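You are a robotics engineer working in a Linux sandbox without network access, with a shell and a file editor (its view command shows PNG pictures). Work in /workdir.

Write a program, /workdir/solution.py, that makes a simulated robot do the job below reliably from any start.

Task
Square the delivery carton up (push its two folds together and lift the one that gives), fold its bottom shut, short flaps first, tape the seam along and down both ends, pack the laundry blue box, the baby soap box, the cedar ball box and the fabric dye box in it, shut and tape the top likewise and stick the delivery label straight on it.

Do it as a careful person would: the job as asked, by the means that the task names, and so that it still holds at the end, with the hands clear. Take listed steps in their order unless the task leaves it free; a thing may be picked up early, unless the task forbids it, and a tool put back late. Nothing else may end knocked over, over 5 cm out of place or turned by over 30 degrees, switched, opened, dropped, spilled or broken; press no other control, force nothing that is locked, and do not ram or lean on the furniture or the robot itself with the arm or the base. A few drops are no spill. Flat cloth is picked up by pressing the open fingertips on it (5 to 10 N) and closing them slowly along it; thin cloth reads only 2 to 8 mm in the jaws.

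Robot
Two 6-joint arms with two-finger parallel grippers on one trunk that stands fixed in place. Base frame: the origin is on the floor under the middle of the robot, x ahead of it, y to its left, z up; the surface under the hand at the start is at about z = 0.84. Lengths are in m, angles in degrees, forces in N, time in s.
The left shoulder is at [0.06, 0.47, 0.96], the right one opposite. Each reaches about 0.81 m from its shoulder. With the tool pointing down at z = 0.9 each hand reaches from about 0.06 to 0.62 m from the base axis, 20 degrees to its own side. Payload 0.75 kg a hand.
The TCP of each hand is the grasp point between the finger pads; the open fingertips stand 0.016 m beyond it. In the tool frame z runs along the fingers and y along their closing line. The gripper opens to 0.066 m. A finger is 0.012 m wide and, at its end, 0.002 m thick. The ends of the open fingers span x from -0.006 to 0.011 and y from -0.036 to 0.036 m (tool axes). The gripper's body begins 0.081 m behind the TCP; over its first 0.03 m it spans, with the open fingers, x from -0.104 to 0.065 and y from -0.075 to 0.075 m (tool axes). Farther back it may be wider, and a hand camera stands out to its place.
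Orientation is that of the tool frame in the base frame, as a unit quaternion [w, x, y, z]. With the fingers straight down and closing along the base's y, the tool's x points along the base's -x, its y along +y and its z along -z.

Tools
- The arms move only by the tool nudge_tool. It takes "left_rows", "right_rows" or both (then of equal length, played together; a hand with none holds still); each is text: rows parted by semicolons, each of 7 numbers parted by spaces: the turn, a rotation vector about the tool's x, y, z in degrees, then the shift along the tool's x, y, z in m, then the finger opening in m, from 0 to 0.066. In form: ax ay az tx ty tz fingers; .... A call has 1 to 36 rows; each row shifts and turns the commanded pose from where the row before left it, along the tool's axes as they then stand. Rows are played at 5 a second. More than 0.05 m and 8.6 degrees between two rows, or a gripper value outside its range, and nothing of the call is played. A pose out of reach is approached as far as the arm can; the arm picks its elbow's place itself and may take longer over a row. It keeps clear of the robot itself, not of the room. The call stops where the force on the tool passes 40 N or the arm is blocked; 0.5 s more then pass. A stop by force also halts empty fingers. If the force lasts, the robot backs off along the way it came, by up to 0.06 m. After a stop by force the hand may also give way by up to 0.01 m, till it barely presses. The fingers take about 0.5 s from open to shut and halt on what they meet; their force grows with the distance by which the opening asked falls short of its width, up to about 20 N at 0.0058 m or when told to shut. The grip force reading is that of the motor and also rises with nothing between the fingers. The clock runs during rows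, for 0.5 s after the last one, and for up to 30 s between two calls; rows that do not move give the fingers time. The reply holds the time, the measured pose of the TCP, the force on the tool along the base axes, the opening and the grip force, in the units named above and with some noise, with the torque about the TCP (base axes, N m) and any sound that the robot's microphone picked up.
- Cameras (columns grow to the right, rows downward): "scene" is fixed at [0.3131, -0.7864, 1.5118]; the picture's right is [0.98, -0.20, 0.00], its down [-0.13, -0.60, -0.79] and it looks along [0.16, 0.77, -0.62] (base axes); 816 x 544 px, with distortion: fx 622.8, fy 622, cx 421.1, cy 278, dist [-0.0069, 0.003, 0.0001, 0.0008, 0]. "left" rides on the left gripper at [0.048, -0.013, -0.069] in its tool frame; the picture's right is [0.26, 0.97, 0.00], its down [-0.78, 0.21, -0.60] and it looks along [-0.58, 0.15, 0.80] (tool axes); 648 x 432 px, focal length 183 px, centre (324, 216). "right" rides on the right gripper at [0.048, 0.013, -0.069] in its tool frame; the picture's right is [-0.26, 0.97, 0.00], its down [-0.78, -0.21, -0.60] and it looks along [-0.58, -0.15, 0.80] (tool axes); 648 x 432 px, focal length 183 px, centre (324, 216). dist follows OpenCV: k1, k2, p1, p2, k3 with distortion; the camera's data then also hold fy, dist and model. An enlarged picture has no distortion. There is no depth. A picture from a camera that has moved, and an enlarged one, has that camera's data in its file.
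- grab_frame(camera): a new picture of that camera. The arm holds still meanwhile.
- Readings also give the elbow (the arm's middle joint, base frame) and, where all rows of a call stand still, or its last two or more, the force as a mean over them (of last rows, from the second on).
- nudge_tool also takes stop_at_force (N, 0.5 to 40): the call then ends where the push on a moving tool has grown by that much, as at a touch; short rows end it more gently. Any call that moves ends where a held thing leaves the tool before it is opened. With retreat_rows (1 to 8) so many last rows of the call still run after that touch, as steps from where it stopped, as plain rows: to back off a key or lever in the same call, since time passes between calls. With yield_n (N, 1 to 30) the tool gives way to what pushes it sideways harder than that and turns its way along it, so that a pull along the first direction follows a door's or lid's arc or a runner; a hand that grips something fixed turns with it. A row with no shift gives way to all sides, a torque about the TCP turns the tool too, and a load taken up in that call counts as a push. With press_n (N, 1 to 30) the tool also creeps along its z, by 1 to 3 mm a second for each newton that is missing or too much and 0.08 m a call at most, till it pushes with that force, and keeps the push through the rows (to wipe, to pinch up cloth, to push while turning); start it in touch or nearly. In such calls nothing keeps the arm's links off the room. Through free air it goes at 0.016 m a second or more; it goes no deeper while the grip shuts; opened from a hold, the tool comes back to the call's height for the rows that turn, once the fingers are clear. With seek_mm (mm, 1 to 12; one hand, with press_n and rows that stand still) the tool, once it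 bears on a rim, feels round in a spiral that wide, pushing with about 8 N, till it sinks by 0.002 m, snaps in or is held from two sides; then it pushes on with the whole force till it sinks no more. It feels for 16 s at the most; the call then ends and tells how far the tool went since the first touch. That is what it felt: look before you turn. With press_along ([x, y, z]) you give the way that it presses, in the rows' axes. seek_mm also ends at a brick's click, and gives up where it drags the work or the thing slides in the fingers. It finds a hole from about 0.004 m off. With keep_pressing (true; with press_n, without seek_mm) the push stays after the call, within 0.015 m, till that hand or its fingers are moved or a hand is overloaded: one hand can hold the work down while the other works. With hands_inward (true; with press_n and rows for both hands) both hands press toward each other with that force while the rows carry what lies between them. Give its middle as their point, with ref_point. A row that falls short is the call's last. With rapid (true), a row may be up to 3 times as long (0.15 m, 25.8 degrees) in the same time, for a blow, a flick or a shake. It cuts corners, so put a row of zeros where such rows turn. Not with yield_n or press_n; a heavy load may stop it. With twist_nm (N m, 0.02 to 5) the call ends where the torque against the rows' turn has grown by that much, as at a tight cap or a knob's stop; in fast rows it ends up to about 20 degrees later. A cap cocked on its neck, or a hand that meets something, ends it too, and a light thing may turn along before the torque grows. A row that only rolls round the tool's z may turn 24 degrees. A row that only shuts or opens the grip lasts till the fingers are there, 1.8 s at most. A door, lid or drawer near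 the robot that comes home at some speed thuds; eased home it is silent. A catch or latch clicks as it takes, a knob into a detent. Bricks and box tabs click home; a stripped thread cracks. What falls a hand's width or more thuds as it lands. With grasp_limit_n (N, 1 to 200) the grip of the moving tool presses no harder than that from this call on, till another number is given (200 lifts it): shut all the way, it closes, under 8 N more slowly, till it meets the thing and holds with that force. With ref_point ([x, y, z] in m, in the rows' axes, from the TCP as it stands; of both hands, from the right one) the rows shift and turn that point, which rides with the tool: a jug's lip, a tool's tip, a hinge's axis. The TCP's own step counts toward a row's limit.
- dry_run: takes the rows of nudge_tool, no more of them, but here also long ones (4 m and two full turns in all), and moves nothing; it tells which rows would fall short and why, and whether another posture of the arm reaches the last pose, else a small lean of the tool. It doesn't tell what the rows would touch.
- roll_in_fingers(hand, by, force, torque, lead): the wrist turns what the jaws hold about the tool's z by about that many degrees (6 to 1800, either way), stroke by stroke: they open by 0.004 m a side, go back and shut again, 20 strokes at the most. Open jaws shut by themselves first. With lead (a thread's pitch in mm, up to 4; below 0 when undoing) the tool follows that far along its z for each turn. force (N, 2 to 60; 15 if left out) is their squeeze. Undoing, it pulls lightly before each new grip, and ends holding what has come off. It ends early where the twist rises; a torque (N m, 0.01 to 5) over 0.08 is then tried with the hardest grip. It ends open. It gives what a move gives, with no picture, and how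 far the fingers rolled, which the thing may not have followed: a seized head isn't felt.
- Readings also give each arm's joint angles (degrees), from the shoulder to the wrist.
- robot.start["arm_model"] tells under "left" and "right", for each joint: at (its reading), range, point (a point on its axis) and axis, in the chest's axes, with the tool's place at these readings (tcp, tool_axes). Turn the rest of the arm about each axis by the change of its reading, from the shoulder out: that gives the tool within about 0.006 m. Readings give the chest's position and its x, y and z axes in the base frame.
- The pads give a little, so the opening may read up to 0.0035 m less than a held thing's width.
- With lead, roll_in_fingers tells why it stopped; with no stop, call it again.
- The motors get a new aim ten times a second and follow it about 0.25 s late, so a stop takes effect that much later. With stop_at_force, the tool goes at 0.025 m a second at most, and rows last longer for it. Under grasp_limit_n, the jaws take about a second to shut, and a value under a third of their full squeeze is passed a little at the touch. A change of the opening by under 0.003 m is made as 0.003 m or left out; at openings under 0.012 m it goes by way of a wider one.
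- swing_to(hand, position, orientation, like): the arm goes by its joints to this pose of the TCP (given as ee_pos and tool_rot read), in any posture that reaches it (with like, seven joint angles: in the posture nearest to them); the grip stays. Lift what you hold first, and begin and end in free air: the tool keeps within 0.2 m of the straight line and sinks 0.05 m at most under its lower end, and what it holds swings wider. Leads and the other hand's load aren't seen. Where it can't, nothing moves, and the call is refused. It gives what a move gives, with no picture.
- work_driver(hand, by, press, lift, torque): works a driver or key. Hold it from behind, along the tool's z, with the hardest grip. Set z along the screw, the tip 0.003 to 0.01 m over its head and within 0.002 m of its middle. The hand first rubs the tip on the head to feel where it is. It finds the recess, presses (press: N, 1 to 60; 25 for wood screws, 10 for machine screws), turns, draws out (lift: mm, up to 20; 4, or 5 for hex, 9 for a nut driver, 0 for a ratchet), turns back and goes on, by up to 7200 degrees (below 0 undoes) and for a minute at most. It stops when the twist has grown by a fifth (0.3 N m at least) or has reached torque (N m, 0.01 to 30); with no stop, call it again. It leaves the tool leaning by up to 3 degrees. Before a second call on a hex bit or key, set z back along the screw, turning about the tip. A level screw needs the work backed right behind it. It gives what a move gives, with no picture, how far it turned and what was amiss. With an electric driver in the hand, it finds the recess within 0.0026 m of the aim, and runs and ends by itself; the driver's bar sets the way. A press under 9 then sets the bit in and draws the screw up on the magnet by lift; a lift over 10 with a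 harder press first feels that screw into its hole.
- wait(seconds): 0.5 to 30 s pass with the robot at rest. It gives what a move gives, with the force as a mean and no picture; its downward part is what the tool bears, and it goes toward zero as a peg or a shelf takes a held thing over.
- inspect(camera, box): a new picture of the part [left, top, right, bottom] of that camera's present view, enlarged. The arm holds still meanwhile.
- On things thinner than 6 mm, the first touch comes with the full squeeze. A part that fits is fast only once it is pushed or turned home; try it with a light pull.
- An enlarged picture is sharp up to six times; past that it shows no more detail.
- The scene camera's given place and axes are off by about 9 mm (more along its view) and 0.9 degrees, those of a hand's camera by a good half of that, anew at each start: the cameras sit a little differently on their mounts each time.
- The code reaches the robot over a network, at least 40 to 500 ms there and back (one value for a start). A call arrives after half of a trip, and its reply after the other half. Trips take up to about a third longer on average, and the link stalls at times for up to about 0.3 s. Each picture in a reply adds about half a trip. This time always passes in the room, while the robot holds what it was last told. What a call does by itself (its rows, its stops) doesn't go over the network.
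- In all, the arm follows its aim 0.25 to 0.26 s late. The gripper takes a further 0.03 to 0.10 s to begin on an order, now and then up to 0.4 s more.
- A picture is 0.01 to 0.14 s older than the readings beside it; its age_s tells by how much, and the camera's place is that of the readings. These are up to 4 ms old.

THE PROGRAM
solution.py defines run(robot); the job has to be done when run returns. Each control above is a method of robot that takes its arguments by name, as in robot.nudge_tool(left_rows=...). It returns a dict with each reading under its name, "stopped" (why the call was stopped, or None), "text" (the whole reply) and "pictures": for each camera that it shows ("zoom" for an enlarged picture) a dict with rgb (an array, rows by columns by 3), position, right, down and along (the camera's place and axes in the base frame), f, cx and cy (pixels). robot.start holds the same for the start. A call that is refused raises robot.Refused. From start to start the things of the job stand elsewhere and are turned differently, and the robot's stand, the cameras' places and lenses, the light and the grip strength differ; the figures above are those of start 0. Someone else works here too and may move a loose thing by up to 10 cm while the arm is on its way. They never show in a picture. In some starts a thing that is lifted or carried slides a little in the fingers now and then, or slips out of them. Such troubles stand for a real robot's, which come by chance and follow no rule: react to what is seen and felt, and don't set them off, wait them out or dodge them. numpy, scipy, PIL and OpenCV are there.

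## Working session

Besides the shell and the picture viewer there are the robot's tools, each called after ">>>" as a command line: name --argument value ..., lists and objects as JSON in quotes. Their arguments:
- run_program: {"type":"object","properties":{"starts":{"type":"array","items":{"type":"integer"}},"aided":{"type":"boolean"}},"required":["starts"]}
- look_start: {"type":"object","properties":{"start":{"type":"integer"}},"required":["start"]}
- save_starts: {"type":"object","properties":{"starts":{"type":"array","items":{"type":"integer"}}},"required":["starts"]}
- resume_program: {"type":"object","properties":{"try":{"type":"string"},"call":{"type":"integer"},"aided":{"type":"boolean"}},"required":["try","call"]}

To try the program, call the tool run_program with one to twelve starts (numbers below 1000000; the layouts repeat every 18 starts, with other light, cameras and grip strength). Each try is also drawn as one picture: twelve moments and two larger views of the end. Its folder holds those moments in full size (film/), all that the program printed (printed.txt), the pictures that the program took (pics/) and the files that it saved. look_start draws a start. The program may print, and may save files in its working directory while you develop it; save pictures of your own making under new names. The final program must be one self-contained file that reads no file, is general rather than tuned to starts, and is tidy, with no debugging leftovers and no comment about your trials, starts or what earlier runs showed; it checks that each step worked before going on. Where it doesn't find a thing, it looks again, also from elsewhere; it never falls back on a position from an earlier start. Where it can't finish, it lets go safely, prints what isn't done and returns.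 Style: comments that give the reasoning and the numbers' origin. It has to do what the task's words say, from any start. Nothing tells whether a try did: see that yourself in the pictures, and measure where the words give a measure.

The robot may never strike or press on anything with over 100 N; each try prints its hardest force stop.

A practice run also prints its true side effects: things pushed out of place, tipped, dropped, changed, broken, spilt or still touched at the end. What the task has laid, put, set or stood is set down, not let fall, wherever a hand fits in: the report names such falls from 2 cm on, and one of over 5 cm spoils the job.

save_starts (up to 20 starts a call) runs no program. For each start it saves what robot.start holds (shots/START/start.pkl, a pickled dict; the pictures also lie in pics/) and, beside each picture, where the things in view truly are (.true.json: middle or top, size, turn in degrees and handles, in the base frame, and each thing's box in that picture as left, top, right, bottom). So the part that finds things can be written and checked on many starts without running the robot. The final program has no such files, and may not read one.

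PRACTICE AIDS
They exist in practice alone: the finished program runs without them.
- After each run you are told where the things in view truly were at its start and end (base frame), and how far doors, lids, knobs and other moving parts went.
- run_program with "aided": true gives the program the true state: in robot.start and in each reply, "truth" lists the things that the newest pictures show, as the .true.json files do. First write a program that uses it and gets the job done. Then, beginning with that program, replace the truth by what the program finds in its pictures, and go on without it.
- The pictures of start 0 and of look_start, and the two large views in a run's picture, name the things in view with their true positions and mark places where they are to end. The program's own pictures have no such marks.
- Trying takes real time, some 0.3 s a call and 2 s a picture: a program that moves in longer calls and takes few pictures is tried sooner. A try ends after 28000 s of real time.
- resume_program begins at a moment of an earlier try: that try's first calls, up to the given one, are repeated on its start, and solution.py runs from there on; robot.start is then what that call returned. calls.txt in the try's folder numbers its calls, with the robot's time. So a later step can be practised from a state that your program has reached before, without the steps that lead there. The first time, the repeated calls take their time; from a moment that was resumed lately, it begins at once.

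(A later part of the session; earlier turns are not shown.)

>>> run_program --starts '[4025,4026,4027,4028,4029,4030,4031,4032,4033,4034,4035,4036]'

```text
start 4025: the program ran to its end; ended at 1173 s after 716 calls; force stops 0; side effects: none; picture: runs/154_start4025/film.png
truly, at the start (base frame, m): laundry blue box middle [0.431, 0.24, 0.869], turned -92.0 degrees; delivery carton inside top [0.399, -0.066, 0.918], turned -90.0 degrees; baby soap box middle [0.428, 0.13, 0.868], turned -92.0 degrees; cedar ball box middle [0.346, 0.242, 0.87], turned -92.0 degrees; fabric dye box middle [0.343, 0.132, 0.867], turned -92.0 degrees; delivery label middle [0.554, 0.181, 0.926], turned -92.0 degrees; delivery carton front bottom flap middle [0.355, -0.066, 0.842], turned to 0.0 degrees (shut 90.0, open 0.0); delivery carton left bottom flap middle [0.359, -0.031, 0.848], turned to 0.0 degrees (shut 90.0, open 0.0); delivery carton back bottom flap middle [0.354, -0.216, 0.851], turned to 0.0 degrees (shut 90.0, open 0.0); goods board middle [0.474, 0.184, 0.845], turned -92.0 degrees; delivery carton right bottom flap middle [0.357, -0.251, 0.844], turned to -0.0 degrees (shut 90.0, open 0.0); delivery carton left wall middle [0.444, -0.031, 0.848], turned to 2.0 degrees (shut 90.0, open 0.0); delivery carton back wall middle [0.443, -0.216, 0.851], turned to 178.0 degrees (shut 90.0, open 0.0); delivery carton right wall middle [0.442, -0.252, 0.844], turned to 2.0 degrees (shut 90.0, open 0.0); label feeder middle [0.58, 0.181, 0.888], turned -92.0 degrees; delivery carton left top flap middle [0.529, -0.032, 0.848], turned to 0.0 degrees (shut 90.0, open 0.0)
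truly, at the end (base frame, m): delivery carton middle [0.28, -0.174, 0.892], turned 134.0 degrees; delivery label middle [0.312, -0.147, 0.945], turned -136.0 degrees; red tape gun middle [0.472, -0.435, 0.88], turned -2.0 degrees; tape gun board middle [0.475, -0.439, 0.845], turned -92.0 degrees; delivery carton left top flap middle [0.383, -0.172, 0.939], turned to 89.8 degrees (shut 90.0, open 0.0); delivery carton left wall middle [0.411, -0.198, 0.892], turned to 87.4 degrees (shut 90.0, open 0.0); delivery carton front top flap middle [0.307, -0.148, 0.943], turned to 90.1 degrees (shut 90.0, open 0.0)
truly, parts that move: delivery carton front bottom flap turns from 90 (shut) to 0 (open) degrees: 0 at the start, -0.1 to 90.4 on the way, 90 at the end; delivery carton left bottom flap turns from 90 (shut) to 0 (open) degrees: 0 at the start, 0 to 156.5 on the way, 89.7 at the end; delivery carton back bottom flap turns from 90 (shut) to 0 (open) degrees: 0 at the start, 0 to 90.4 on the way, 90 at the end; delivery carton right bottom flap turns from 90 (shut) to 0 (open) degrees: -0 at the start, -0 to 151.1 on the way, 89.7 at the end; delivery carton left wall turns from 90 (shut) to 0 (open) degrees: 2 at the start, 2 to 132.8 on the way, 87.4 at the end; delivery carton back wall turns from 90 (shut) to 0 (open) degrees: 178 at the start, 47.2 to 178 on the way, 92.6 at the end; delivery carton right wall turns from 90 (shut) to 0 (open) degrees: 2 at the start, 2 to 132.8 on the way, 87.4 at the end; delivery carton left top flap turns from 90 (shut) to 0 (open) degrees: 0 at the start, 0 to 110.2 on the way, 89.8 at the end

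start 4026: the program ran to its end; ended at 1088 s after 762 calls; force stops 0; side effects: none; picture: runs/154_start4026/film.png
truly, at the start (base frame, m): delivery carton middle [0.445, -0.115, 0.842], turned -90.0 degrees; laundry blue box middle [0.435, 0.2, 0.869], turned -90.0 degrees; delivery carton inside top [0.4, -0.115, 0.918], turned -90.0 degrees; baby soap box middle [0.435, 0.09, 0.868], turned -90.0 degrees; cedar ball box middle [0.35, 0.2, 0.87], turned -90.0 degrees; fabric dye box middle [0.35, 0.09, 0.867], turned -90.0 degrees; delivery label middle [0.56, 0.145, 0.926], turned -90.0 degrees; delivery carton front bottom flap middle [0.356, -0.115, 0.842], turned to 0.0 degrees (shut 90.0, open 0.0); delivery carton left bottom flap middle [0.36, -0.08, 0.848], turned to 0.0 degrees (shut 90.0, open 0.0); delivery carton back bottom flap middle [0.356, -0.265, 0.851], turned to 0.0 degrees (shut 90.0, open 0.0); delivery carton left wall middle [0.445, -0.08, 0.848], turned to 2.0 degrees (shut 90.0, open 0.0); goods board middle [0.48, 0.145, 0.845], turned -90.0 degrees; delivery carton right bottom flap middle [0.36, -0.3, 0.844], turned to -0.0 degrees (shut 90.0, open 0.0); delivery carton back wall middle [0.445, -0.265, 0.851], turned to 178.0 degrees (shut 90.0, open 0.0); delivery carton right wall middle [0.445, -0.3, 0.844], turned to 2.0 degrees (shut 90.0, open 0.0); delivery carton left top flap middle [0.53, -0.08, 0.848], turned to 0.0 degrees (shut 90.0, open 0.0)
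truly, at the end (base frame, m): delivery carton middle [0.279, -0.178, 0.892], turned 134.0 degrees; delivery label middle [0.31, -0.149, 0.945], turned -134.0 degrees; red tape gun middle [0.468, -0.476, 0.88], turned -3.0 degrees; tape gun board middle [0.469, -0.479, 0.845], turned -94.0 degrees; delivery carton left wall middle [0.409, -0.203, 0.892], turned to 87.5 degrees (shut 90.0, open 0.0); delivery carton left top flap middle [0.382, -0.177, 0.939], turned to 89.8 degrees (shut 90.0, open 0.0); delivery carton front top flap middle [0.306, -0.152, 0.943], turned to 90.2 degrees (shut 90.0, open 0.0)
truly, parts that move: delivery carton front bottom flap turns from 90 (shut) to 0 (open) degrees: 0 at the start, -0.1 to 90.3 on the way, 90 at the end; delivery carton left bottom flap turns from 90 (shut) to 0 (open) degrees: 0 at the start, 0 to 150.3 on the way, 89.7 at the end; delivery carton back bottom flap turns from 90 (shut) to 0 (open) degrees: 0 at the start, 0 to 90.3 on the way, 90 at the end; delivery carton left wall turns from 90 (shut) to 0 (open) degrees: 2 at the start, 2 to 132.8 on the way, 87.5 at the end; delivery carton right bottom flap turns from 90 (shut) to 0 (open) degrees: -0 at the start, -0 to 146.7 on the way, 89.7 at the end; delivery carton back wall turns from 90 (shut) to 0 (open) degrees: 178 at the start, 47.2 to 178 on the way, 92.5 at the end; delivery carton right wall turns from 90 (shut) to 0 (open) degrees: 2 at the start, 2 to 132.8 on the way, 87.5 at the end; delivery carton left top flap turns from 90 (shut) to 0 (open) degrees: 0 at the start, 0 to 109.2 on the way, 89.8 at the end

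start 4027: the program ran to its end; ended at 1186 s after 760 calls; force stops 0; side effects: none; picture: runs/154_start4027/film.png
truly, at the start (base frame, m): delivery carton middle [0.445, -0.115, 0.842], turned -90.0 degrees; laundry blue box middle [0.435, 0.2, 0.869], turned -90.0 degrees; delivery carton inside top [0.4, -0.115, 0.918], turned -90.0 degrees; baby soap box middle [0.435, 0.09, 0.868], turned -90.0 degrees; cedar ball box middle [0.35, 0.2, 0.87], turned -90.0 degrees; fabric dye box middle [0.35, 0.09, 0.867], turned -90.0 degrees; delivery label middle [0.56, 0.145, 0.926], turned -90.0 degrees; delivery carton left bottom flap middle [0.36, -0.08, 0.848], turned to 0.0 degrees (shut 90.0, open 0.0); delivery carton front bottom flap middle [0.356, -0.115, 0.842], turned to 0.0 degrees (shut 90.0, open 0.0); goods board middle [0.48, 0.145, 0.845], turned -90.0 degrees; delivery carton back bottom flap middle [0.356, -0.265, 0.851], turned to 0.0 degrees (shut 90.0, open 0.0); delivery carton left wall middle [0.445, -0.08, 0.848], turned to 2.0 degrees (shut 90.0, open 0.0); delivery carton right bottom flap middle [0.36, -0.3, 0.844], turned to -0.0 degrees (shut 90.0, open 0.0); delivery carton back wall middle [0.445, -0.265, 0.851], turned to 178.0 degrees (shut 90.0, open 0.0); label feeder middle [0.586, 0.145, 0.888], turned -90.0 degrees; delivery carton right wall middle [0.445, -0.3, 0.844], turned to 2.0 degrees (shut 90.0, open 0.0)
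truly, at the end (base frame, m): delivery carton middle [0.283, -0.172, 0.892], turned 135.0 degrees; delivery label middle [0.314, -0.145, 0.945], turned -134.0 degrees; red tape gun middle [0.476, -0.472, 0.88], turned 1.0 degrees; tape gun board middle [0.476, -0.474, 0.845], turned -90.0 degrees; delivery carton left wall middle [0.414, -0.196, 0.892], turned to 87.9 degrees (shut 90.0, open 0.0); delivery carton left top flap middle [0.386, -0.17, 0.939], turned to 89.9 degrees (shut 90.0, open 0.0); delivery carton front top flap middle [0.31, -0.145, 0.943], turned to 90.2 degrees (shut 90.0, open 0.0)
truly, parts that move: delivery carton left bottom flap turns from 90 (shut) to 0 (open) degrees: 0 at the start, 0 to 150.8 on the way, 89.7 at the end; delivery carton front bottom flap turns from 90 (shut) to 0 (open) degrees: 0 at the start, -0.1 to 90.4 on the way, 90 at the end; delivery carton back bottom flap turns from 90 (shut) to 0 (open) degrees: 0 at the start, 0 to 90.4 on the way, 90 at the end; delivery carton left wall turns from 90 (shut) to 0 (open) degrees: 2 at the start, 2 to 133.3 on the way, 87.9 at the end; delivery carton right bottom flap turns from 90 (shut) to 0 (open) degrees: -0 at the start, -0 to 152.3 on the way, 89.7 at the end; delivery carton back wall turns from 90 (shut) to 0 (open) degrees: 178 at the start, 46.7 to 178 on the way, 92.1 at the end; delivery carton right wall turns from 90 (shut) to 0 (open) degrees: 2 at the start, 2 to 89.2 on the way, 87.9 at the end; delivery carton left top flap turns from 90 (shut) to 0 (open) degrees: 0 at the start, 0 to 111.4 on the way, 89.9 at the end

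start 4028: the program ran to its end; ended at 1252 s after 828 calls; force stops 0; side effects: none; picture: runs/154_start4028/film.png
truly, at the start (base frame, m): delivery carton middle [0.495, -0.165, 0.842], turned -90.0 degrees; laundry blue box middle [0.485, 0.143, 0.869], turned -91.0 degrees; delivery carton inside top [0.45, -0.165, 0.918], turned -90.0 degrees; baby soap box middle [0.483, 0.033, 0.868], turned -91.0 degrees; cedar ball box middle [0.4, 0.145, 0.87], turned -91.0 degrees; fabric dye box middle [0.398, 0.035, 0.867], turned -91.0 degrees; delivery label middle [0.609, 0.086, 0.926], turned -91.0 degrees; delivery carton left bottom flap middle [0.41, -0.13, 0.848], turned to 0.0 degrees (shut 90.0, open 0.0); delivery carton front bottom flap middle [0.406, -0.165, 0.842], turned to 0.0 degrees (shut 90.0, open 0.0); delivery carton back bottom flap middle [0.406, -0.315, 0.851], turned to 0.0 degrees (shut 90.0, open 0.0); delivery carton left wall middle [0.495, -0.13, 0.848], turned to 2.0 degrees (shut 90.0, open 0.0); delivery carton back wall middle [0.495, -0.315, 0.851], turned to 178.0 degrees (shut 90.0, open 0.0); delivery carton left top flap middle [0.58, -0.13, 0.848], turned to 0.0 degrees (shut 90.0, open 0.0); delivery carton front top flap middle [0.584, -0.165, 0.842], turned to 0.0 degrees (shut 90.0, open 0.0); delivery carton back top flap middle [0.584, -0.315, 0.851], turned to 0.0 degrees (shut 90.0, open 0.0); goods board middle [0.529, 0.088, 0.845], turned -91.0 degrees
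truly, at the end (base frame, m): delivery carton middle [0.329, -0.224, 0.892], turned 132.0 degrees; delivery label middle [0.36, -0.198, 0.945], turned -138.0 degrees; red tape gun middle [0.513, -0.515, 0.88], turned 1.0 degrees; tape gun board middle [0.52, -0.519, 0.845], turned -90.0 degrees; delivery carton front top flap middle [0.358, -0.199, 0.943], turned to 90.1 degrees (shut 90.0, open 0.0); delivery carton back top flap middle [0.411, -0.142, 0.943], turned to 90.0 degrees (shut 90.0, open 0.0)
truly, parts that move: delivery carton left bottom flap turns from 90 (shut) to 0 (open) degrees: 0 at the start, 0 to 153.4 on the way, 89.7 at the end; delivery carton front bottom flap turns from 90 (shut) to 0 (open) degrees: 0 at the start, -0.1 to 90.3 on the way, 90 at the end; delivery carton back bottom flap turns from 90 (shut) to 0 (open) degrees: 0 at the start, 0 to 90.4 on the way, 90 at the end; delivery carton left wall turns from 90 (shut) to 0 (open) degrees: 2 at the start, 2 to 132.4 on the way, 87.4 at the end; delivery carton back wall turns from 90 (shut) to 0 (open) degrees: 178 at the start, 47.6 to 178 on the way, 92.6 at the end; delivery carton left top flap turns from 90 (shut) to 0 (open) degrees: 0 at the start, 0 to 109.7 on the way, 89.8 at the end; delivery carton front top flap turns from 90 (shut) to 0 (open) degrees: 0 at the start, -61.8 to 90.3 on the way, 90.1 at the end; delivery carton back top flap turns from 90 (shut) to 0 (open) degrees: 0 at the start, -66.7 to 90.5 on the way, 90 at the end
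pack the cedar ball box: what the left hand held has slipped out

start 4029: the program ran to its end; ended at 1110 s after 795 calls; force stops 0; side effects: none; picture: runs/154_start4029/film.png
truly, at the start (base frame, m): delivery carton middle [0.445, -0.065, 0.842], turned -90.0 degrees; laundry blue box middle [0.437, 0.249, 0.869], turned -90.0 degrees; delivery carton inside top [0.4, -0.065, 0.918], turned -90.0 degrees; baby soap box middle [0.437, 0.139, 0.868], turned -90.0 degrees; cedar ball box middle [0.352, 0.248, 0.87], turned -90.0 degrees; fabric dye box middle [0.352, 0.138, 0.867], turned -90.0 degrees; delivery label middle [0.562, 0.194, 0.926], turned -90.0 degrees; delivery carton front bottom flap middle [0.356, -0.065, 0.842], turned to 0.0 degrees (shut 90.0, open 0.0); delivery carton left bottom flap middle [0.36, -0.03, 0.848], turned to 0.0 degrees (shut 90.0, open 0.0); goods board middle [0.482, 0.194, 0.845], turned -90.0 degrees; delivery carton back bottom flap middle [0.356, -0.215, 0.851], turned to 0.0 degrees (shut 90.0, open 0.0); delivery carton left wall middle [0.445, -0.03, 0.848], turned to 2.0 degrees (shut 90.0, open 0.0); delivery carton right bottom flap middle [0.36, -0.25, 0.844], turned to -0.0 degrees (shut 90.0, open 0.0); label feeder middle [0.588, 0.194, 0.888], turned -90.0 degrees; delivery carton back wall middle [0.445, -0.215, 0.851], turned to 178.0 degrees (shut 90.0, open 0.0); delivery carton right wall middle [0.445, -0.25, 0.844], turned to 2.0 degrees (shut 90.0, open 0.0)
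truly, at the end (base frame, m): delivery carton middle [0.278, -0.175, 0.892], turned 132.0 degrees; delivery label middle [0.313, -0.146, 0.945], turned -136.0 degrees; red tape gun middle [0.465, -0.427, 0.88], turned -4.0 degrees; tape gun board middle [0.47, -0.43, 0.845], turned -95.0 degrees; delivery carton left wall middle [0.408, -0.205, 0.892], turned to 87.5 degrees (shut 90.0, open 0.0); delivery carton left top flap middle [0.381, -0.177, 0.939], turned to 89.9 degrees (shut 90.0, open 0.0); delivery carton front top flap middle [0.306, -0.15, 0.943], turned to 90.2 degrees (shut 90.0, open 0.0); goods board middle [0.482, 0.194, 0.845], turned -90.0 degrees
truly, parts that move: delivery carton front bottom flap turns from 90 (shut) to 0 (open) degrees: 0 at the start, -0.2 to 90.4 on the way, 90 at the end; delivery carton left bottom flap turns from 90 (shut) to 0 (open) degrees: 0 at the start, 0 to 154.5 on the way, 89.7 at the end; delivery carton back bottom flap turns from 90 (shut) to 0 (open) degrees: 0 at the start, -0.2 to 90.4 on the way, 90 at the end; delivery carton left wall turns from 90 (shut) to 0 (open) degrees: 2 at the start, 2 to 132.5 on the way, 87.5 at the end; delivery carton right bottom flap turns from 90 (shut) to 0 (open) degrees: -0 at the start, -0 to 156.1 on the way, 89.7 at the end; delivery carton back wall turns from 90 (shut) to 0 (open) degrees: 178 at the start, 47.5 to 178 on the way, 92.5 at the end; delivery carton right wall turns from 90 (shut) to 0 (open) degrees: 2 at the start, 2 to 132.5 on the way, 87.5 at the end; delivery carton left top flap turns from 90 (shut) to 0 (open) degrees: 0 at the start, 0 to 110.2 on the way, 89.9 at the end

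start 4030: the program ran to its end; ended at 1381 s after 757 calls; force stops 0; side effects: none; picture: runs/154_start4030/film.png
truly, at the start (base frame, m): laundry blue box middle [0.432, 0.196, 0.869], turned -92.0 degrees; delivery carton inside top [0.4, -0.115, 0.918], turned -90.0 degrees; baby soap box middle [0.427, 0.086, 0.868], turned -92.0 degrees; cedar ball box middle [0.347, 0.199, 0.87], turned -92.0 degrees; fabric dye box middle [0.342, 0.089, 0.867], turned -92.0 degrees; delivery label middle [0.554, 0.136, 0.926], turned -92.0 degrees; delivery carton front bottom flap middle [0.356, -0.115, 0.842], turned to 0.0 degrees (shut 90.0, open 0.0); delivery carton left bottom flap middle [0.36, -0.08, 0.848], turned to 0.0 degrees (shut 90.0, open 0.0); delivery carton back bottom flap middle [0.356, -0.265, 0.851], turned to 0.0 degrees (shut 90.0, open 0.0); delivery carton left wall middle [0.445, -0.08, 0.848], turned to 2.0 degrees (shut 90.0, open 0.0); goods board middle [0.474, 0.139, 0.845], turned -92.0 degrees; delivery carton right bottom flap middle [0.36, -0.3, 0.844], turned to -0.0 degrees (shut 90.0, open 0.0); delivery carton back wall middle [0.445, -0.265, 0.851], turned to 178.0 degrees (shut 90.0, open 0.0); delivery carton right wall middle [0.445, -0.3, 0.844], turned to 2.0 degrees (shut 90.0, open 0.0); delivery carton left top flap middle [0.53, -0.08, 0.848], turned to 0.0 degrees (shut 90.0, open 0.0); delivery carton front top flap middle [0.534, -0.115, 0.842], turned to 0.0 degrees (shut 90.0, open 0.0)
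truly, at the end (base frame, m): delivery carton middle [0.287, -0.168, 0.892], turned 134.0 degrees; delivery label middle [0.32, -0.14, 0.945], turned -135.0 degrees; red tape gun middle [0.462, -0.469, 0.88], turned 1.0 degrees; tape gun board middle [0.463, -0.471, 0.845], turned -90.0 degrees; delivery carton left wall middle [0.418, -0.194, 0.892], turned to 87.4 degrees (shut 90.0, open 0.0); delivery carton left top flap middle [0.39, -0.167, 0.939], turned to 89.8 degrees (shut 90.0, open 0.0); delivery carton front top flap middle [0.315, -0.142, 0.943], turned to 90.1 degrees (shut 90.0, open 0.0)
truly, parts that move: delivery carton front bottom flap turns from 90 (shut) to 0 (open) degrees: 0 at the start, -0.1 to 90.4 on the way, 90.1 at the end; delivery carton left bottom flap turns from 90 (shut) to 0 (open) degrees: 0 at the start, 0 to 153.1 on the way, 89.7 at the end; delivery carton back bottom flap turns from 90 (shut) to 0 (open) degrees: 0 at the start, -0.1 to 90.3 on the way, 90 at the end; delivery carton left wall turns from 90 (shut) to 0 (open) degrees: 2 at the start, 2 to 131.9 on the way, 87.4 at the end; delivery carton right bottom flap turns from 90 (shut) to 0 (open) degrees: -0 at the start, -0 to 148.6 on the way, 89.7 at the end; delivery carton back wall turns from 90 (shut) to 0 (open) degrees: 178 at the start, 48.1 to 178 on the way, 92.6 at the end; delivery carton right wall turns from 90 (shut) to 0 (open) degrees: 2 at the start, 2 to 88 on the way, 87.4 at the end; delivery carton left top flap turns from 90 (shut) to 0 (open) degrees: 0 at the start, 0 to 109.1 on the way, 89.8 at the end

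start 4031: the program ran to its end; ended at 1075 s after 744 calls; force stops 0; side effects: none; picture: runs/154_start4031/film.png
truly, at the start (base frame, m): laundry blue box middle [0.435, 0.2, 0.869], turned -90.0 degrees; delivery carton inside top [0.4, -0.115, 0.918], turned -90.0 degrees; baby soap box middle [0.435, 0.09, 0.868], turned -90.0 degrees; cedar ball box middle [0.35, 0.2, 0.87], turned -90.0 degrees; fabric dye box middle [0.35, 0.09, 0.867], turned -90.0 degrees; delivery label middle [0.56, 0.145, 0.926], turned -90.0 degrees; delivery carton left bottom flap middle [0.36, -0.08, 0.848], turned to 0.0 degrees (shut 90.0, open 0.0); delivery carton front bottom flap middle [0.356, -0.115, 0.842], turned to 0.0 degrees (shut 90.0, open 0.0); goods board middle [0.48, 0.145, 0.845], turned -90.0 degrees; delivery carton left wall middle [0.445, -0.08, 0.848], turned to 2.0 degrees (shut 90.0, open 0.0); delivery carton back bottom flap middle [0.356, -0.265, 0.851], turned to 0.0 degrees (shut 90.0, open 0.0); delivery carton right bottom flap middle [0.36, -0.3, 0.844], turned to -0.0 degrees (shut 90.0, open 0.0); delivery carton back wall middle [0.445, -0.265, 0.851], turned to 178.0 degrees (shut 90.0, open 0.0); label feeder middle [0.586, 0.145, 0.888], turned -90.0 degrees; delivery carton left top flap middle [0.53, -0.08, 0.848], turned to 0.0 degrees (shut 90.0, open 0.0); delivery carton front top flap middle [0.534, -0.115, 0.842], turned to 0.0 degrees (shut 90.0, open 0.0)
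truly, at the end (base frame, m): delivery carton middle [0.282, -0.17, 0.892], turned 135.0 degrees; delivery label middle [0.313, -0.143, 0.945], turned -135.0 degrees; red tape gun middle [0.478, -0.488, 0.88], turned -2.0 degrees; tape gun board middle [0.476, -0.492, 0.845], turned -92.0 degrees; delivery carton left wall middle [0.413, -0.192, 0.892], turned to 87.4 degrees (shut 90.0, open 0.0); delivery carton left top flap middle [0.385, -0.166, 0.939], turned to 89.8 degrees (shut 90.0, open 0.0); delivery carton front top flap middle [0.309, -0.143, 0.943], turned to 90.1 degrees (shut 90.0, open 0.0)
truly, parts that move: delivery carton left bottom flap turns from 90 (shut) to 0 (open) degrees: 0 at the start, 0 to 150.5 on the way, 89.7 at the end; delivery carton front bottom flap turns from 90 (shut) to 0 (open) degrees: 0 at the start, -0.1 to 90.4 on the way, 90.1 at the end; delivery carton left wall turns from 90 (shut) to 0 (open) degrees: 2 at the start, 2 to 132.9 on the way, 87.4 at the end; delivery carton back bottom flap turns from 90 (shut) to 0 (open) degrees: 0 at the start, 0 to 90.4 on the way, 90 at the end; delivery carton right bottom flap turns from 90 (shut) to 0 (open) degrees: -0 at the start, -0 to 148.3 on the way, 89.7 at the end; delivery carton back wall turns from 90 (shut) to 0 (open) degrees: 178 at the start, 47.1 to 178 on the way, 92.6 at the end; delivery carton left top flap turns from 90 (shut) to 0 (open) degrees: 0 at the start, 0 to 111.8 on the way, 89.8 at the end; delivery carton front top flap turns from 90 (shut) to 0 (open) degrees: 0 at the start, -63.4 to 90.3 on the way, 90.1 at the end

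start 4032: the program ran to its end; ended at 1243 s after 732 calls; force stops 0; side effects: none; picture: runs/154_start4032/film.png
truly, at the start (base frame, m): laundry blue box middle [0.439, 0.193, 0.869], turned -89.0 degrees; delivery carton inside top [0.4, -0.115, 0.918], turned -90.0 degrees; baby soap box middle [0.442, 0.083, 0.868], turned -89.0 degrees; cedar ball box middle [0.354, 0.191, 0.87], turned -89.0 degrees; fabric dye box middle [0.357, 0.081, 0.867], turned -89.0 degrees; delivery label middle [0.566, 0.141, 0.926], turned -89.0 degrees; delivery carton left bottom flap middle [0.36, -0.08, 0.848], turned to 0.0 degrees (shut 90.0, open 0.0); delivery carton front bottom flap middle [0.356, -0.115, 0.842], turned to 0.0 degrees (shut 90.0, open 0.0); delivery carton left wall middle [0.445, -0.08, 0.848], turned to 2.0 degrees (shut 90.0, open 0.0); delivery carton back bottom flap middle [0.356, -0.265, 0.851], turned to 0.0 degrees (shut 90.0, open 0.0); delivery carton back wall middle [0.445, -0.265, 0.851], turned to 178.0 degrees (shut 90.0, open 0.0); delivery carton left top flap middle [0.53, -0.08, 0.848], turned to 0.0 degrees (shut 90.0, open 0.0); delivery carton front top flap middle [0.534, -0.115, 0.842], turned to 0.0 degrees (shut 90.0, open 0.0); goods board middle [0.486, 0.139, 0.845], turned -89.0 degrees; delivery carton back top flap middle [0.534, -0.265, 0.851], turned to 0.0 degrees (shut 90.0, open 0.0); label feeder middle [0.592, 0.142, 0.888], turned -89.0 degrees
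truly, at the end (base frame, m): delivery carton middle [0.279, -0.176, 0.892], turned 135.0 degrees; delivery label middle [0.311, -0.145, 0.945], turned -134.0 degrees; red tape gun middle [0.463, -0.471, 0.88], turned 3.0 degrees; tape gun board middle [0.463, -0.473, 0.845], turned -86.0 degrees; delivery carton left top flap middle [0.382, -0.173, 0.939], turned to 89.8 degrees (shut 90.0, open 0.0); delivery carton left wall middle [0.41, -0.199, 0.892], turned to 87.4 degrees (shut 90.0, open 0.0); delivery carton front top flap middle [0.306, -0.149, 0.943], turned to 90.1 degrees (shut 90.0, open 0.0)
truly, parts that move: delivery carton left bottom flap turns from 90 (shut) to 0 (open) degrees: 0 at the start, 0 to 151 on the way, 89.8 at the end; delivery carton front bottom flap turns from 90 (shut) to 0 (open) degrees: 0 at the start, -0.1 to 90.4 on the way, 90 at the end; delivery carton left wall turns from 90 (shut) to 0 (open) degrees: 2 at the start, 2 to 133.2 on the way, 87.4 at the end; delivery carton back bottom flap turns from 90 (shut) to 0 (open) degrees: 0 at the start, 0 to 90.4 on the way, 90 at the end; delivery carton back wall turns from 90 (shut) to 0 (open) degrees: 178 at the start, 46.8 to 178 on the way, 92.6 at the end; delivery carton left top flap turns from 90 (shut) to 0 (open) degrees: 0 at the start, 0 to 110.1 on the way, 89.8 at the end; delivery carton front top flap turns from 90 (shut) to 0 (open) degrees: 0 at the start, -59.8 to 90.3 on the way, 90.1 at the end; delivery carton back top flap turns from 90 (shut) to 0 (open) degrees: 0 at the start, -71.1 to 90.5 on the way, 90 at the end

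start 4033: the program ran to its end; ended at 1149 s after 779 calls; force stops 0; side effects: none; picture: runs/154_start4033/film.png
truly, at the start (base frame, m): delivery carton middle [0.445, -0.115, 0.842], turned -90.0 degrees; laundry blue box middle [0.427, 0.199, 0.869], turned -90.0 degrees; delivery carton inside top [0.4, -0.115, 0.918], turned -90.0 degrees; baby soap box middle [0.427, 0.089, 0.868], turned -90.0 degrees; cedar ball box middle [0.342, 0.2, 0.87], turned -90.0 degrees; fabric dye box middle [0.342, 0.09, 0.867], turned -90.0 degrees; delivery label middle [0.552, 0.143, 0.926], turned -90.0 degrees; delivery carton front bottom flap middle [0.356, -0.115, 0.842], turned to 0.0 degrees (shut 90.0, open 0.0); delivery carton left bottom flap middle [0.36, -0.08, 0.848], turned to 0.0 degrees (shut 90.0, open 0.0); delivery carton back bottom flap middle [0.356, -0.265, 0.851], turned to 0.0 degrees (shut 90.0, open 0.0); delivery carton left wall middle [0.445, -0.08, 0.848], turned to 2.0 degrees (shut 90.0, open 0.0); delivery carton back wall middle [0.445, -0.265, 0.851], turned to 178.0 degrees (shut 90.0, open 0.0); delivery carton left top flap middle [0.53, -0.08, 0.848], turned to 0.0 degrees (shut 90.0, open 0.0); delivery carton front top flap middle [0.534, -0.115, 0.842], turned to 0.0 degrees (shut 90.0, open 0.0); delivery carton back top flap middle [0.534, -0.265, 0.851], turned to 0.0 degrees (shut 90.0, open 0.0); goods board middle [0.472, 0.144, 0.845], turned -90.0 degrees
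truly, at the end (base frame, m): delivery carton middle [0.28, -0.175, 0.892], turned 135.0 degrees; delivery label middle [0.311, -0.143, 0.945], turned -134.0 degrees; red tape gun middle [0.461, -0.467, 0.88], turned -4.0 degrees; tape gun board middle [0.463, -0.471, 0.845], turned -95.0 degrees; delivery carton front top flap middle [0.307, -0.147, 0.943], turned to 90.1 degrees (shut 90.0, open 0.0)
truly, parts that move: delivery carton front bottom flap turns from 90 (shut) to 0 (open) degrees: 0 at the start, -0.1 to 90.4 on the way, 90 at the end; delivery carton left bottom flap turns from 90 (shut) to 0 (open) degrees: 0 at the start, 0 to 156.9 on the way, 89.7 at the end; delivery carton back bottom flap turns from 90 (shut) to 0 (open) degrees: 0 at the start, 0 to 90.4 on the way, 90 at the end; delivery carton left wall turns from 90 (shut) to 0 (open) degrees: 2 at the start, 2 to 133.3 on the way, 87.4 at the end; delivery carton back wall turns from 90 (shut) to 0 (open) degrees: 178 at the start, 46.7 to 178 on the way, 92.6 at the end; delivery carton left top flap turns from 90 (shut) to 0 (open) degrees: 0 at the start, 0 to 110 on the way, 89.8 at the end; delivery carton front top flap turns from 90 (shut) to 0 (open) degrees: 0 at the start, -60.6 to 90.3 on the way, 90.1 at the end; delivery carton back top flap turns from 90 (shut) to 0 (open) degrees: 0 at the start, -70.4 to 90.5 on the way, 90.1 at the end

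start 4034: the program ran to its end; ended at 1078 s after 779 calls; force stops 0; side effects: none; picture: runs/154_start4034/film.png
truly, at the start (base frame, m): laundry blue box middle [0.489, 0.25, 0.869], turned -90.0 degrees; delivery carton inside top [0.45, -0.065, 0.918], turned -90.0 degrees; baby soap box middle [0.489, 0.14, 0.868], turned -90.0 degrees; cedar ball box middle [0.404, 0.25, 0.87], turned -90.0 degrees; fabric dye box middle [0.404, 0.14, 0.867], turned -90.0 degrees; delivery label middle [0.614, 0.195, 0.926], turned -90.0 degrees; delivery carton left bottom flap middle [0.41, -0.03, 0.848], turned to 0.0 degrees (shut 90.0, open 0.0); delivery carton front bottom flap middle [0.406, -0.065, 0.842], turned to 0.0 degrees (shut 90.0, open 0.0); delivery carton back bottom flap middle [0.406, -0.215, 0.851], turned to 0.0 degrees (shut 90.0, open 0.0); delivery carton left wall middle [0.495, -0.03, 0.848], turned to 2.0 degrees (shut 90.0, open 0.0); delivery carton right bottom flap middle [0.41, -0.25, 0.844], turned to -0.0 degrees (shut 90.0, open 0.0); delivery carton back wall middle [0.495, -0.215, 0.851], turned to 178.0 degrees (shut 90.0, open 0.0); delivery carton right wall middle [0.495, -0.25, 0.844], turned to 2.0 degrees (shut 90.0, open 0.0); goods board middle [0.534, 0.195, 0.845], turned -90.0 degrees; delivery carton left top flap middle [0.58, -0.03, 0.848], turned to 0.0 degrees (shut 90.0, open 0.0); delivery carton front top flap middle [0.584, -0.065, 0.842], turned to 0.0 degrees (shut 90.0, open 0.0)
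truly, at the end (base frame, m): delivery carton middle [0.327, -0.182, 0.892], turned 132.0 degrees; delivery label middle [0.358, -0.154, 0.945], turned -138.0 degrees; red tape gun middle [0.52, -0.415, 0.88], turned 0.0 degrees; tape gun board middle [0.524, -0.419, 0.845], turned -92.0 degrees; delivery carton left top flap middle [0.43, -0.184, 0.939], turned to 89.8 degrees (shut 90.0, open 0.0); delivery carton left wall middle [0.457, -0.211, 0.892], turned to 87.4 degrees (shut 90.0, open 0.0); delivery carton front top flap middle [0.356, -0.156, 0.943], turned to 90.1 degrees (shut 90.0, open 0.0)
truly, parts that move: delivery carton left bottom flap turns from 90 (shut) to 0 (open) degrees: 0 at the start, 0 to 148.3 on the way, 89.7 at the end; delivery carton front bottom flap turns from 90 (shut) to 0 (open) degrees: 0 at the start, -0.1 to 90.3 on the way, 90 at the end; delivery carton back bottom flap turns from 90 (shut) to 0 (open) degrees: 0 at the start, 0 to 90.4 on the way, 90 at the end; delivery carton left wall turns from 90 (shut) to 0 (open) degrees: 2 at the start, 2 to 132.8 on the way, 87.4 at the end; delivery carton right bottom flap turns from 90 (shut) to 0 (open) degrees: -0 at the start, -0 to 147.8 on the way, 89.7 at the end; delivery carton back wall turns from 90 (shut) to 0 (open) degrees: 178 at the start, 47.2 to 178 on the way, 92.6 at the end; delivery carton right wall turns from 90 (shut) to 0 (open) degrees: 2 at the start, 2 to 132.8 on the way, 87.4 at the end; delivery carton left top flap turns from 90 (shut) to 0 (open) degrees: 0 at the start, 0 to 109.8 on the way, 89.8 at the end

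start 4035: the program ran to its end; ended at 1242 s after 733 calls; force stops 0; side effects: none; picture: runs/154_start4035/film.png
truly, at the start (base frame, m): delivery carton middle [0.445, -0.015, 0.842], turned -90.0 degrees; laundry blue box middle [0.438, 0.287, 0.869], turned -90.0 degrees; delivery carton inside top [0.4, -0.015, 0.918], turned -90.0 degrees; baby soap box middle [0.439, 0.177, 0.868], turned -90.0 degrees; cedar ball box middle [0.353, 0.287, 0.87], turned -90.0 degrees; fabric dye box middle [0.354, 0.177, 0.867], turned -90.0 degrees; delivery label middle [0.564, 0.233, 0.926], turned -90.0 degrees; delivery carton left bottom flap middle [0.36, 0.02, 0.848], turned to 0.0 degrees (shut 90.0, open 0.0); delivery carton front bottom flap middle [0.356, -0.015, 0.842], turned to 0.0 degrees (shut 90.0, open 0.0); delivery carton back bottom flap middle [0.356, -0.165, 0.851], turned to 0.0 degrees (shut 90.0, open 0.0); delivery carton left wall middle [0.445, 0.02, 0.848], turned to 2.0 degrees (shut 90.0, open 0.0); delivery carton right bottom flap middle [0.36, -0.2, 0.844], turned to -0.0 degrees (shut 90.0, open 0.0); goods board middle [0.484, 0.232, 0.845], turned -90.0 degrees; delivery carton back wall middle [0.445, -0.165, 0.851], turned to 178.0 degrees (shut 90.0, open 0.0); delivery carton right wall middle [0.445, -0.2, 0.844], turned to 2.0 degrees (shut 90.0, open 0.0); delivery carton left top flap middle [0.53, 0.02, 0.848], turned to 0.0 degrees (shut 90.0, open 0.0)
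truly, at the end (base frame, m): delivery carton middle [0.274, -0.149, 0.892], turned 134.0 degrees; delivery label middle [0.307, -0.122, 0.945], turned -136.0 degrees; red tape gun middle [0.474, -0.384, 0.88], turned 2.0 degrees; tape gun board middle [0.477, -0.388, 0.845], turned -89.0 degrees; goods board middle [0.484, 0.233, 0.845], turned -90.0 degrees; delivery carton left wall middle [0.405, -0.175, 0.892], turned to 87.6 degrees (shut 90.0, open 0.0); delivery carton left top flap middle [0.378, -0.149, 0.939], turned to 89.8 degrees (shut 90.0, open 0.0); label feeder middle [0.59, 0.233, 0.888], turned -90.0 degrees
truly, parts that move: delivery carton left bottom flap turns from 90 (shut) to 0 (open) degrees: 0 at the start, 0 to 154.5 on the way, 89.7 at the end; delivery carton front bottom flap turns from 90 (shut) to 0 (open) degrees: 0 at the start, -0.6 to 90.4 on the way, 90 at the end; delivery carton back bottom flap turns from 90 (shut) to 0 (open) degrees: 0 at the start, 0 to 90.5 on the way, 90 at the end; delivery carton left wall turns from 90 (shut) to 0 (open) degrees: 2 at the start, 2 to 133.1 on the way, 87.6 at the end; delivery carton right bottom flap turns from 90 (shut) to 0 (open) degrees: -0 at the start, -0 to 159 on the way, 89.8 at the end; delivery carton back wall turns from 90 (shut) to 0 (open) degrees: 178 at the start, 46.9 to 178 on the way, 92.4 at the end; delivery carton right wall turns from 90 (shut) to 0 (open) degrees: 2 at the start, 2 to 133.1 on the way, 87.6 at the end; delivery carton left top flap turns from 90 (shut) to 0 (open) degrees: 0 at the start, 0 to 111.9 on the way, 89.8 at the end

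start 4036: the program ran to its end; ended at 1296 s after 762 calls; force stops 0; side effects: none; picture: runs/154_start4036/film.png
truly, at the start (base frame, m): delivery carton middle [0.545, -0.165, 0.842], turned -90.0 degrees; laundry blue box middle [0.535, 0.15, 0.869], turned -90.0 degrees; delivery carton inside top [0.5, -0.165, 0.918], turned -90.0 degrees; baby soap box middle [0.535, 0.04, 0.868], turned -90.0 degrees; cedar ball box middle [0.45, 0.15, 0.87], turned -90.0 degrees; fabric dye box middle [0.45, 0.04, 0.867], turned -90.0 degrees; delivery label middle [0.66, 0.095, 0.926], turned -90.0 degrees; delivery carton left bottom flap middle [0.46, -0.13, 0.848], turned to 0.0 degrees (shut 90.0, open 0.0); delivery carton front bottom flap middle [0.456, -0.165, 0.842], turned to 0.0 degrees (shut 90.0, open 0.0); delivery carton back bottom flap middle [0.456, -0.315, 0.851], turned to 0.0 degrees (shut 90.0, open 0.0); delivery carton left wall middle [0.545, -0.13, 0.848], turned to 2.0 degrees (shut 90.0, open 0.0); delivery carton back wall middle [0.545, -0.315, 0.851], turned to 178.0 degrees (shut 90.0, open 0.0); delivery carton left top flap middle [0.63, -0.13, 0.848], turned to 0.0 degrees (shut 90.0, open 0.0); delivery carton front top flap middle [0.634, -0.165, 0.842], turned to 0.0 degrees (shut 90.0, open 0.0)
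truly, at the end (base frame, m): delivery carton middle [0.377, -0.22, 0.892], turned 130.0 degrees; delivery label middle [0.413, -0.197, 0.945], turned -139.0 degrees; red tape gun middle [0.565, -0.542, 0.88], turned 1.0 degrees; tape gun board middle [0.565, -0.545, 0.845], turned -89.0 degrees; delivery carton left wall middle [0.506, -0.253, 0.892], turned to 87.6 degrees (shut 90.0, open 0.0); delivery carton front top flap middle [0.406, -0.195, 0.943], turned to 90.2 degrees (shut 90.0, open 0.0); delivery carton back top flap middle [0.461, -0.141, 0.943], turned to 90.1 degrees (shut 90.0, open 0.0)
truly, parts that move: delivery carton left bottom flap turns from 90 (shut) to 0 (open) degrees: 0 at the start, 0 to 149.6 on the way, 89.7 at the end; delivery carton front bottom flap turns from 90 (shut) to 0 (open) degrees: 0 at the start, -0.1 to 90.4 on the way, 90.1 at the end; delivery carton back bottom flap turns from 90 (shut) to 0 (open) degrees: 0 at the start, 0 to 90.5 on the way, 90.1 at the end; delivery carton left wall turns from 90 (shut) to 0 (open) degrees: 2 at the start, 2 to 132.9 on the way, 87.6 at the end; delivery carton back wall turns from 90 (shut) to 0 (open) degrees: 178 at the start, 47.1 to 178 on the way, 92.4 at the end; delivery carton left top flap turns from 90 (shut) to 0 (open) degrees: 0 at the start, 0 to 113.9 on the way, 89.9 at the end; delivery carton front top flap turns from 90 (shut) to 0 (open) degrees: 0 at the start, -61.6 to 90.3 on the way, 90.2 at the end; delivery carton back top flap turns from 90 (shut) to 0 (open) degrees: 0 at the start, -61.1 to 90.6 on the way, 90.1 at the end
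```

```bash
cd /workdir/dev; python3 chk.py 154_start4025 154_start4026 154_start4027 154_start4028 154_start4029 154_start4030; cp /tmp/m.png /tmp/m1.png; python3 chk.py 154_start4031 154_start4032 154_start4033 154_start4034 154_start4035 154_start4036; cp /tmp/m.png /tmp/m2.png
```

```text
154_start4025 1 1 
154_start4026 1 1 
154_start4027 1 1 
154_start4028 1 1 pack the cedar ball box: what the left hand held has slipped out
154_start4029 1 1 
154_start4030 1 1 
154_start4031 1 1 
154_start4032 1 1 
154_start4033 1 1 
154_start4034 1 1 
154_start4035 1 1 
154_start4036 1 1 
```

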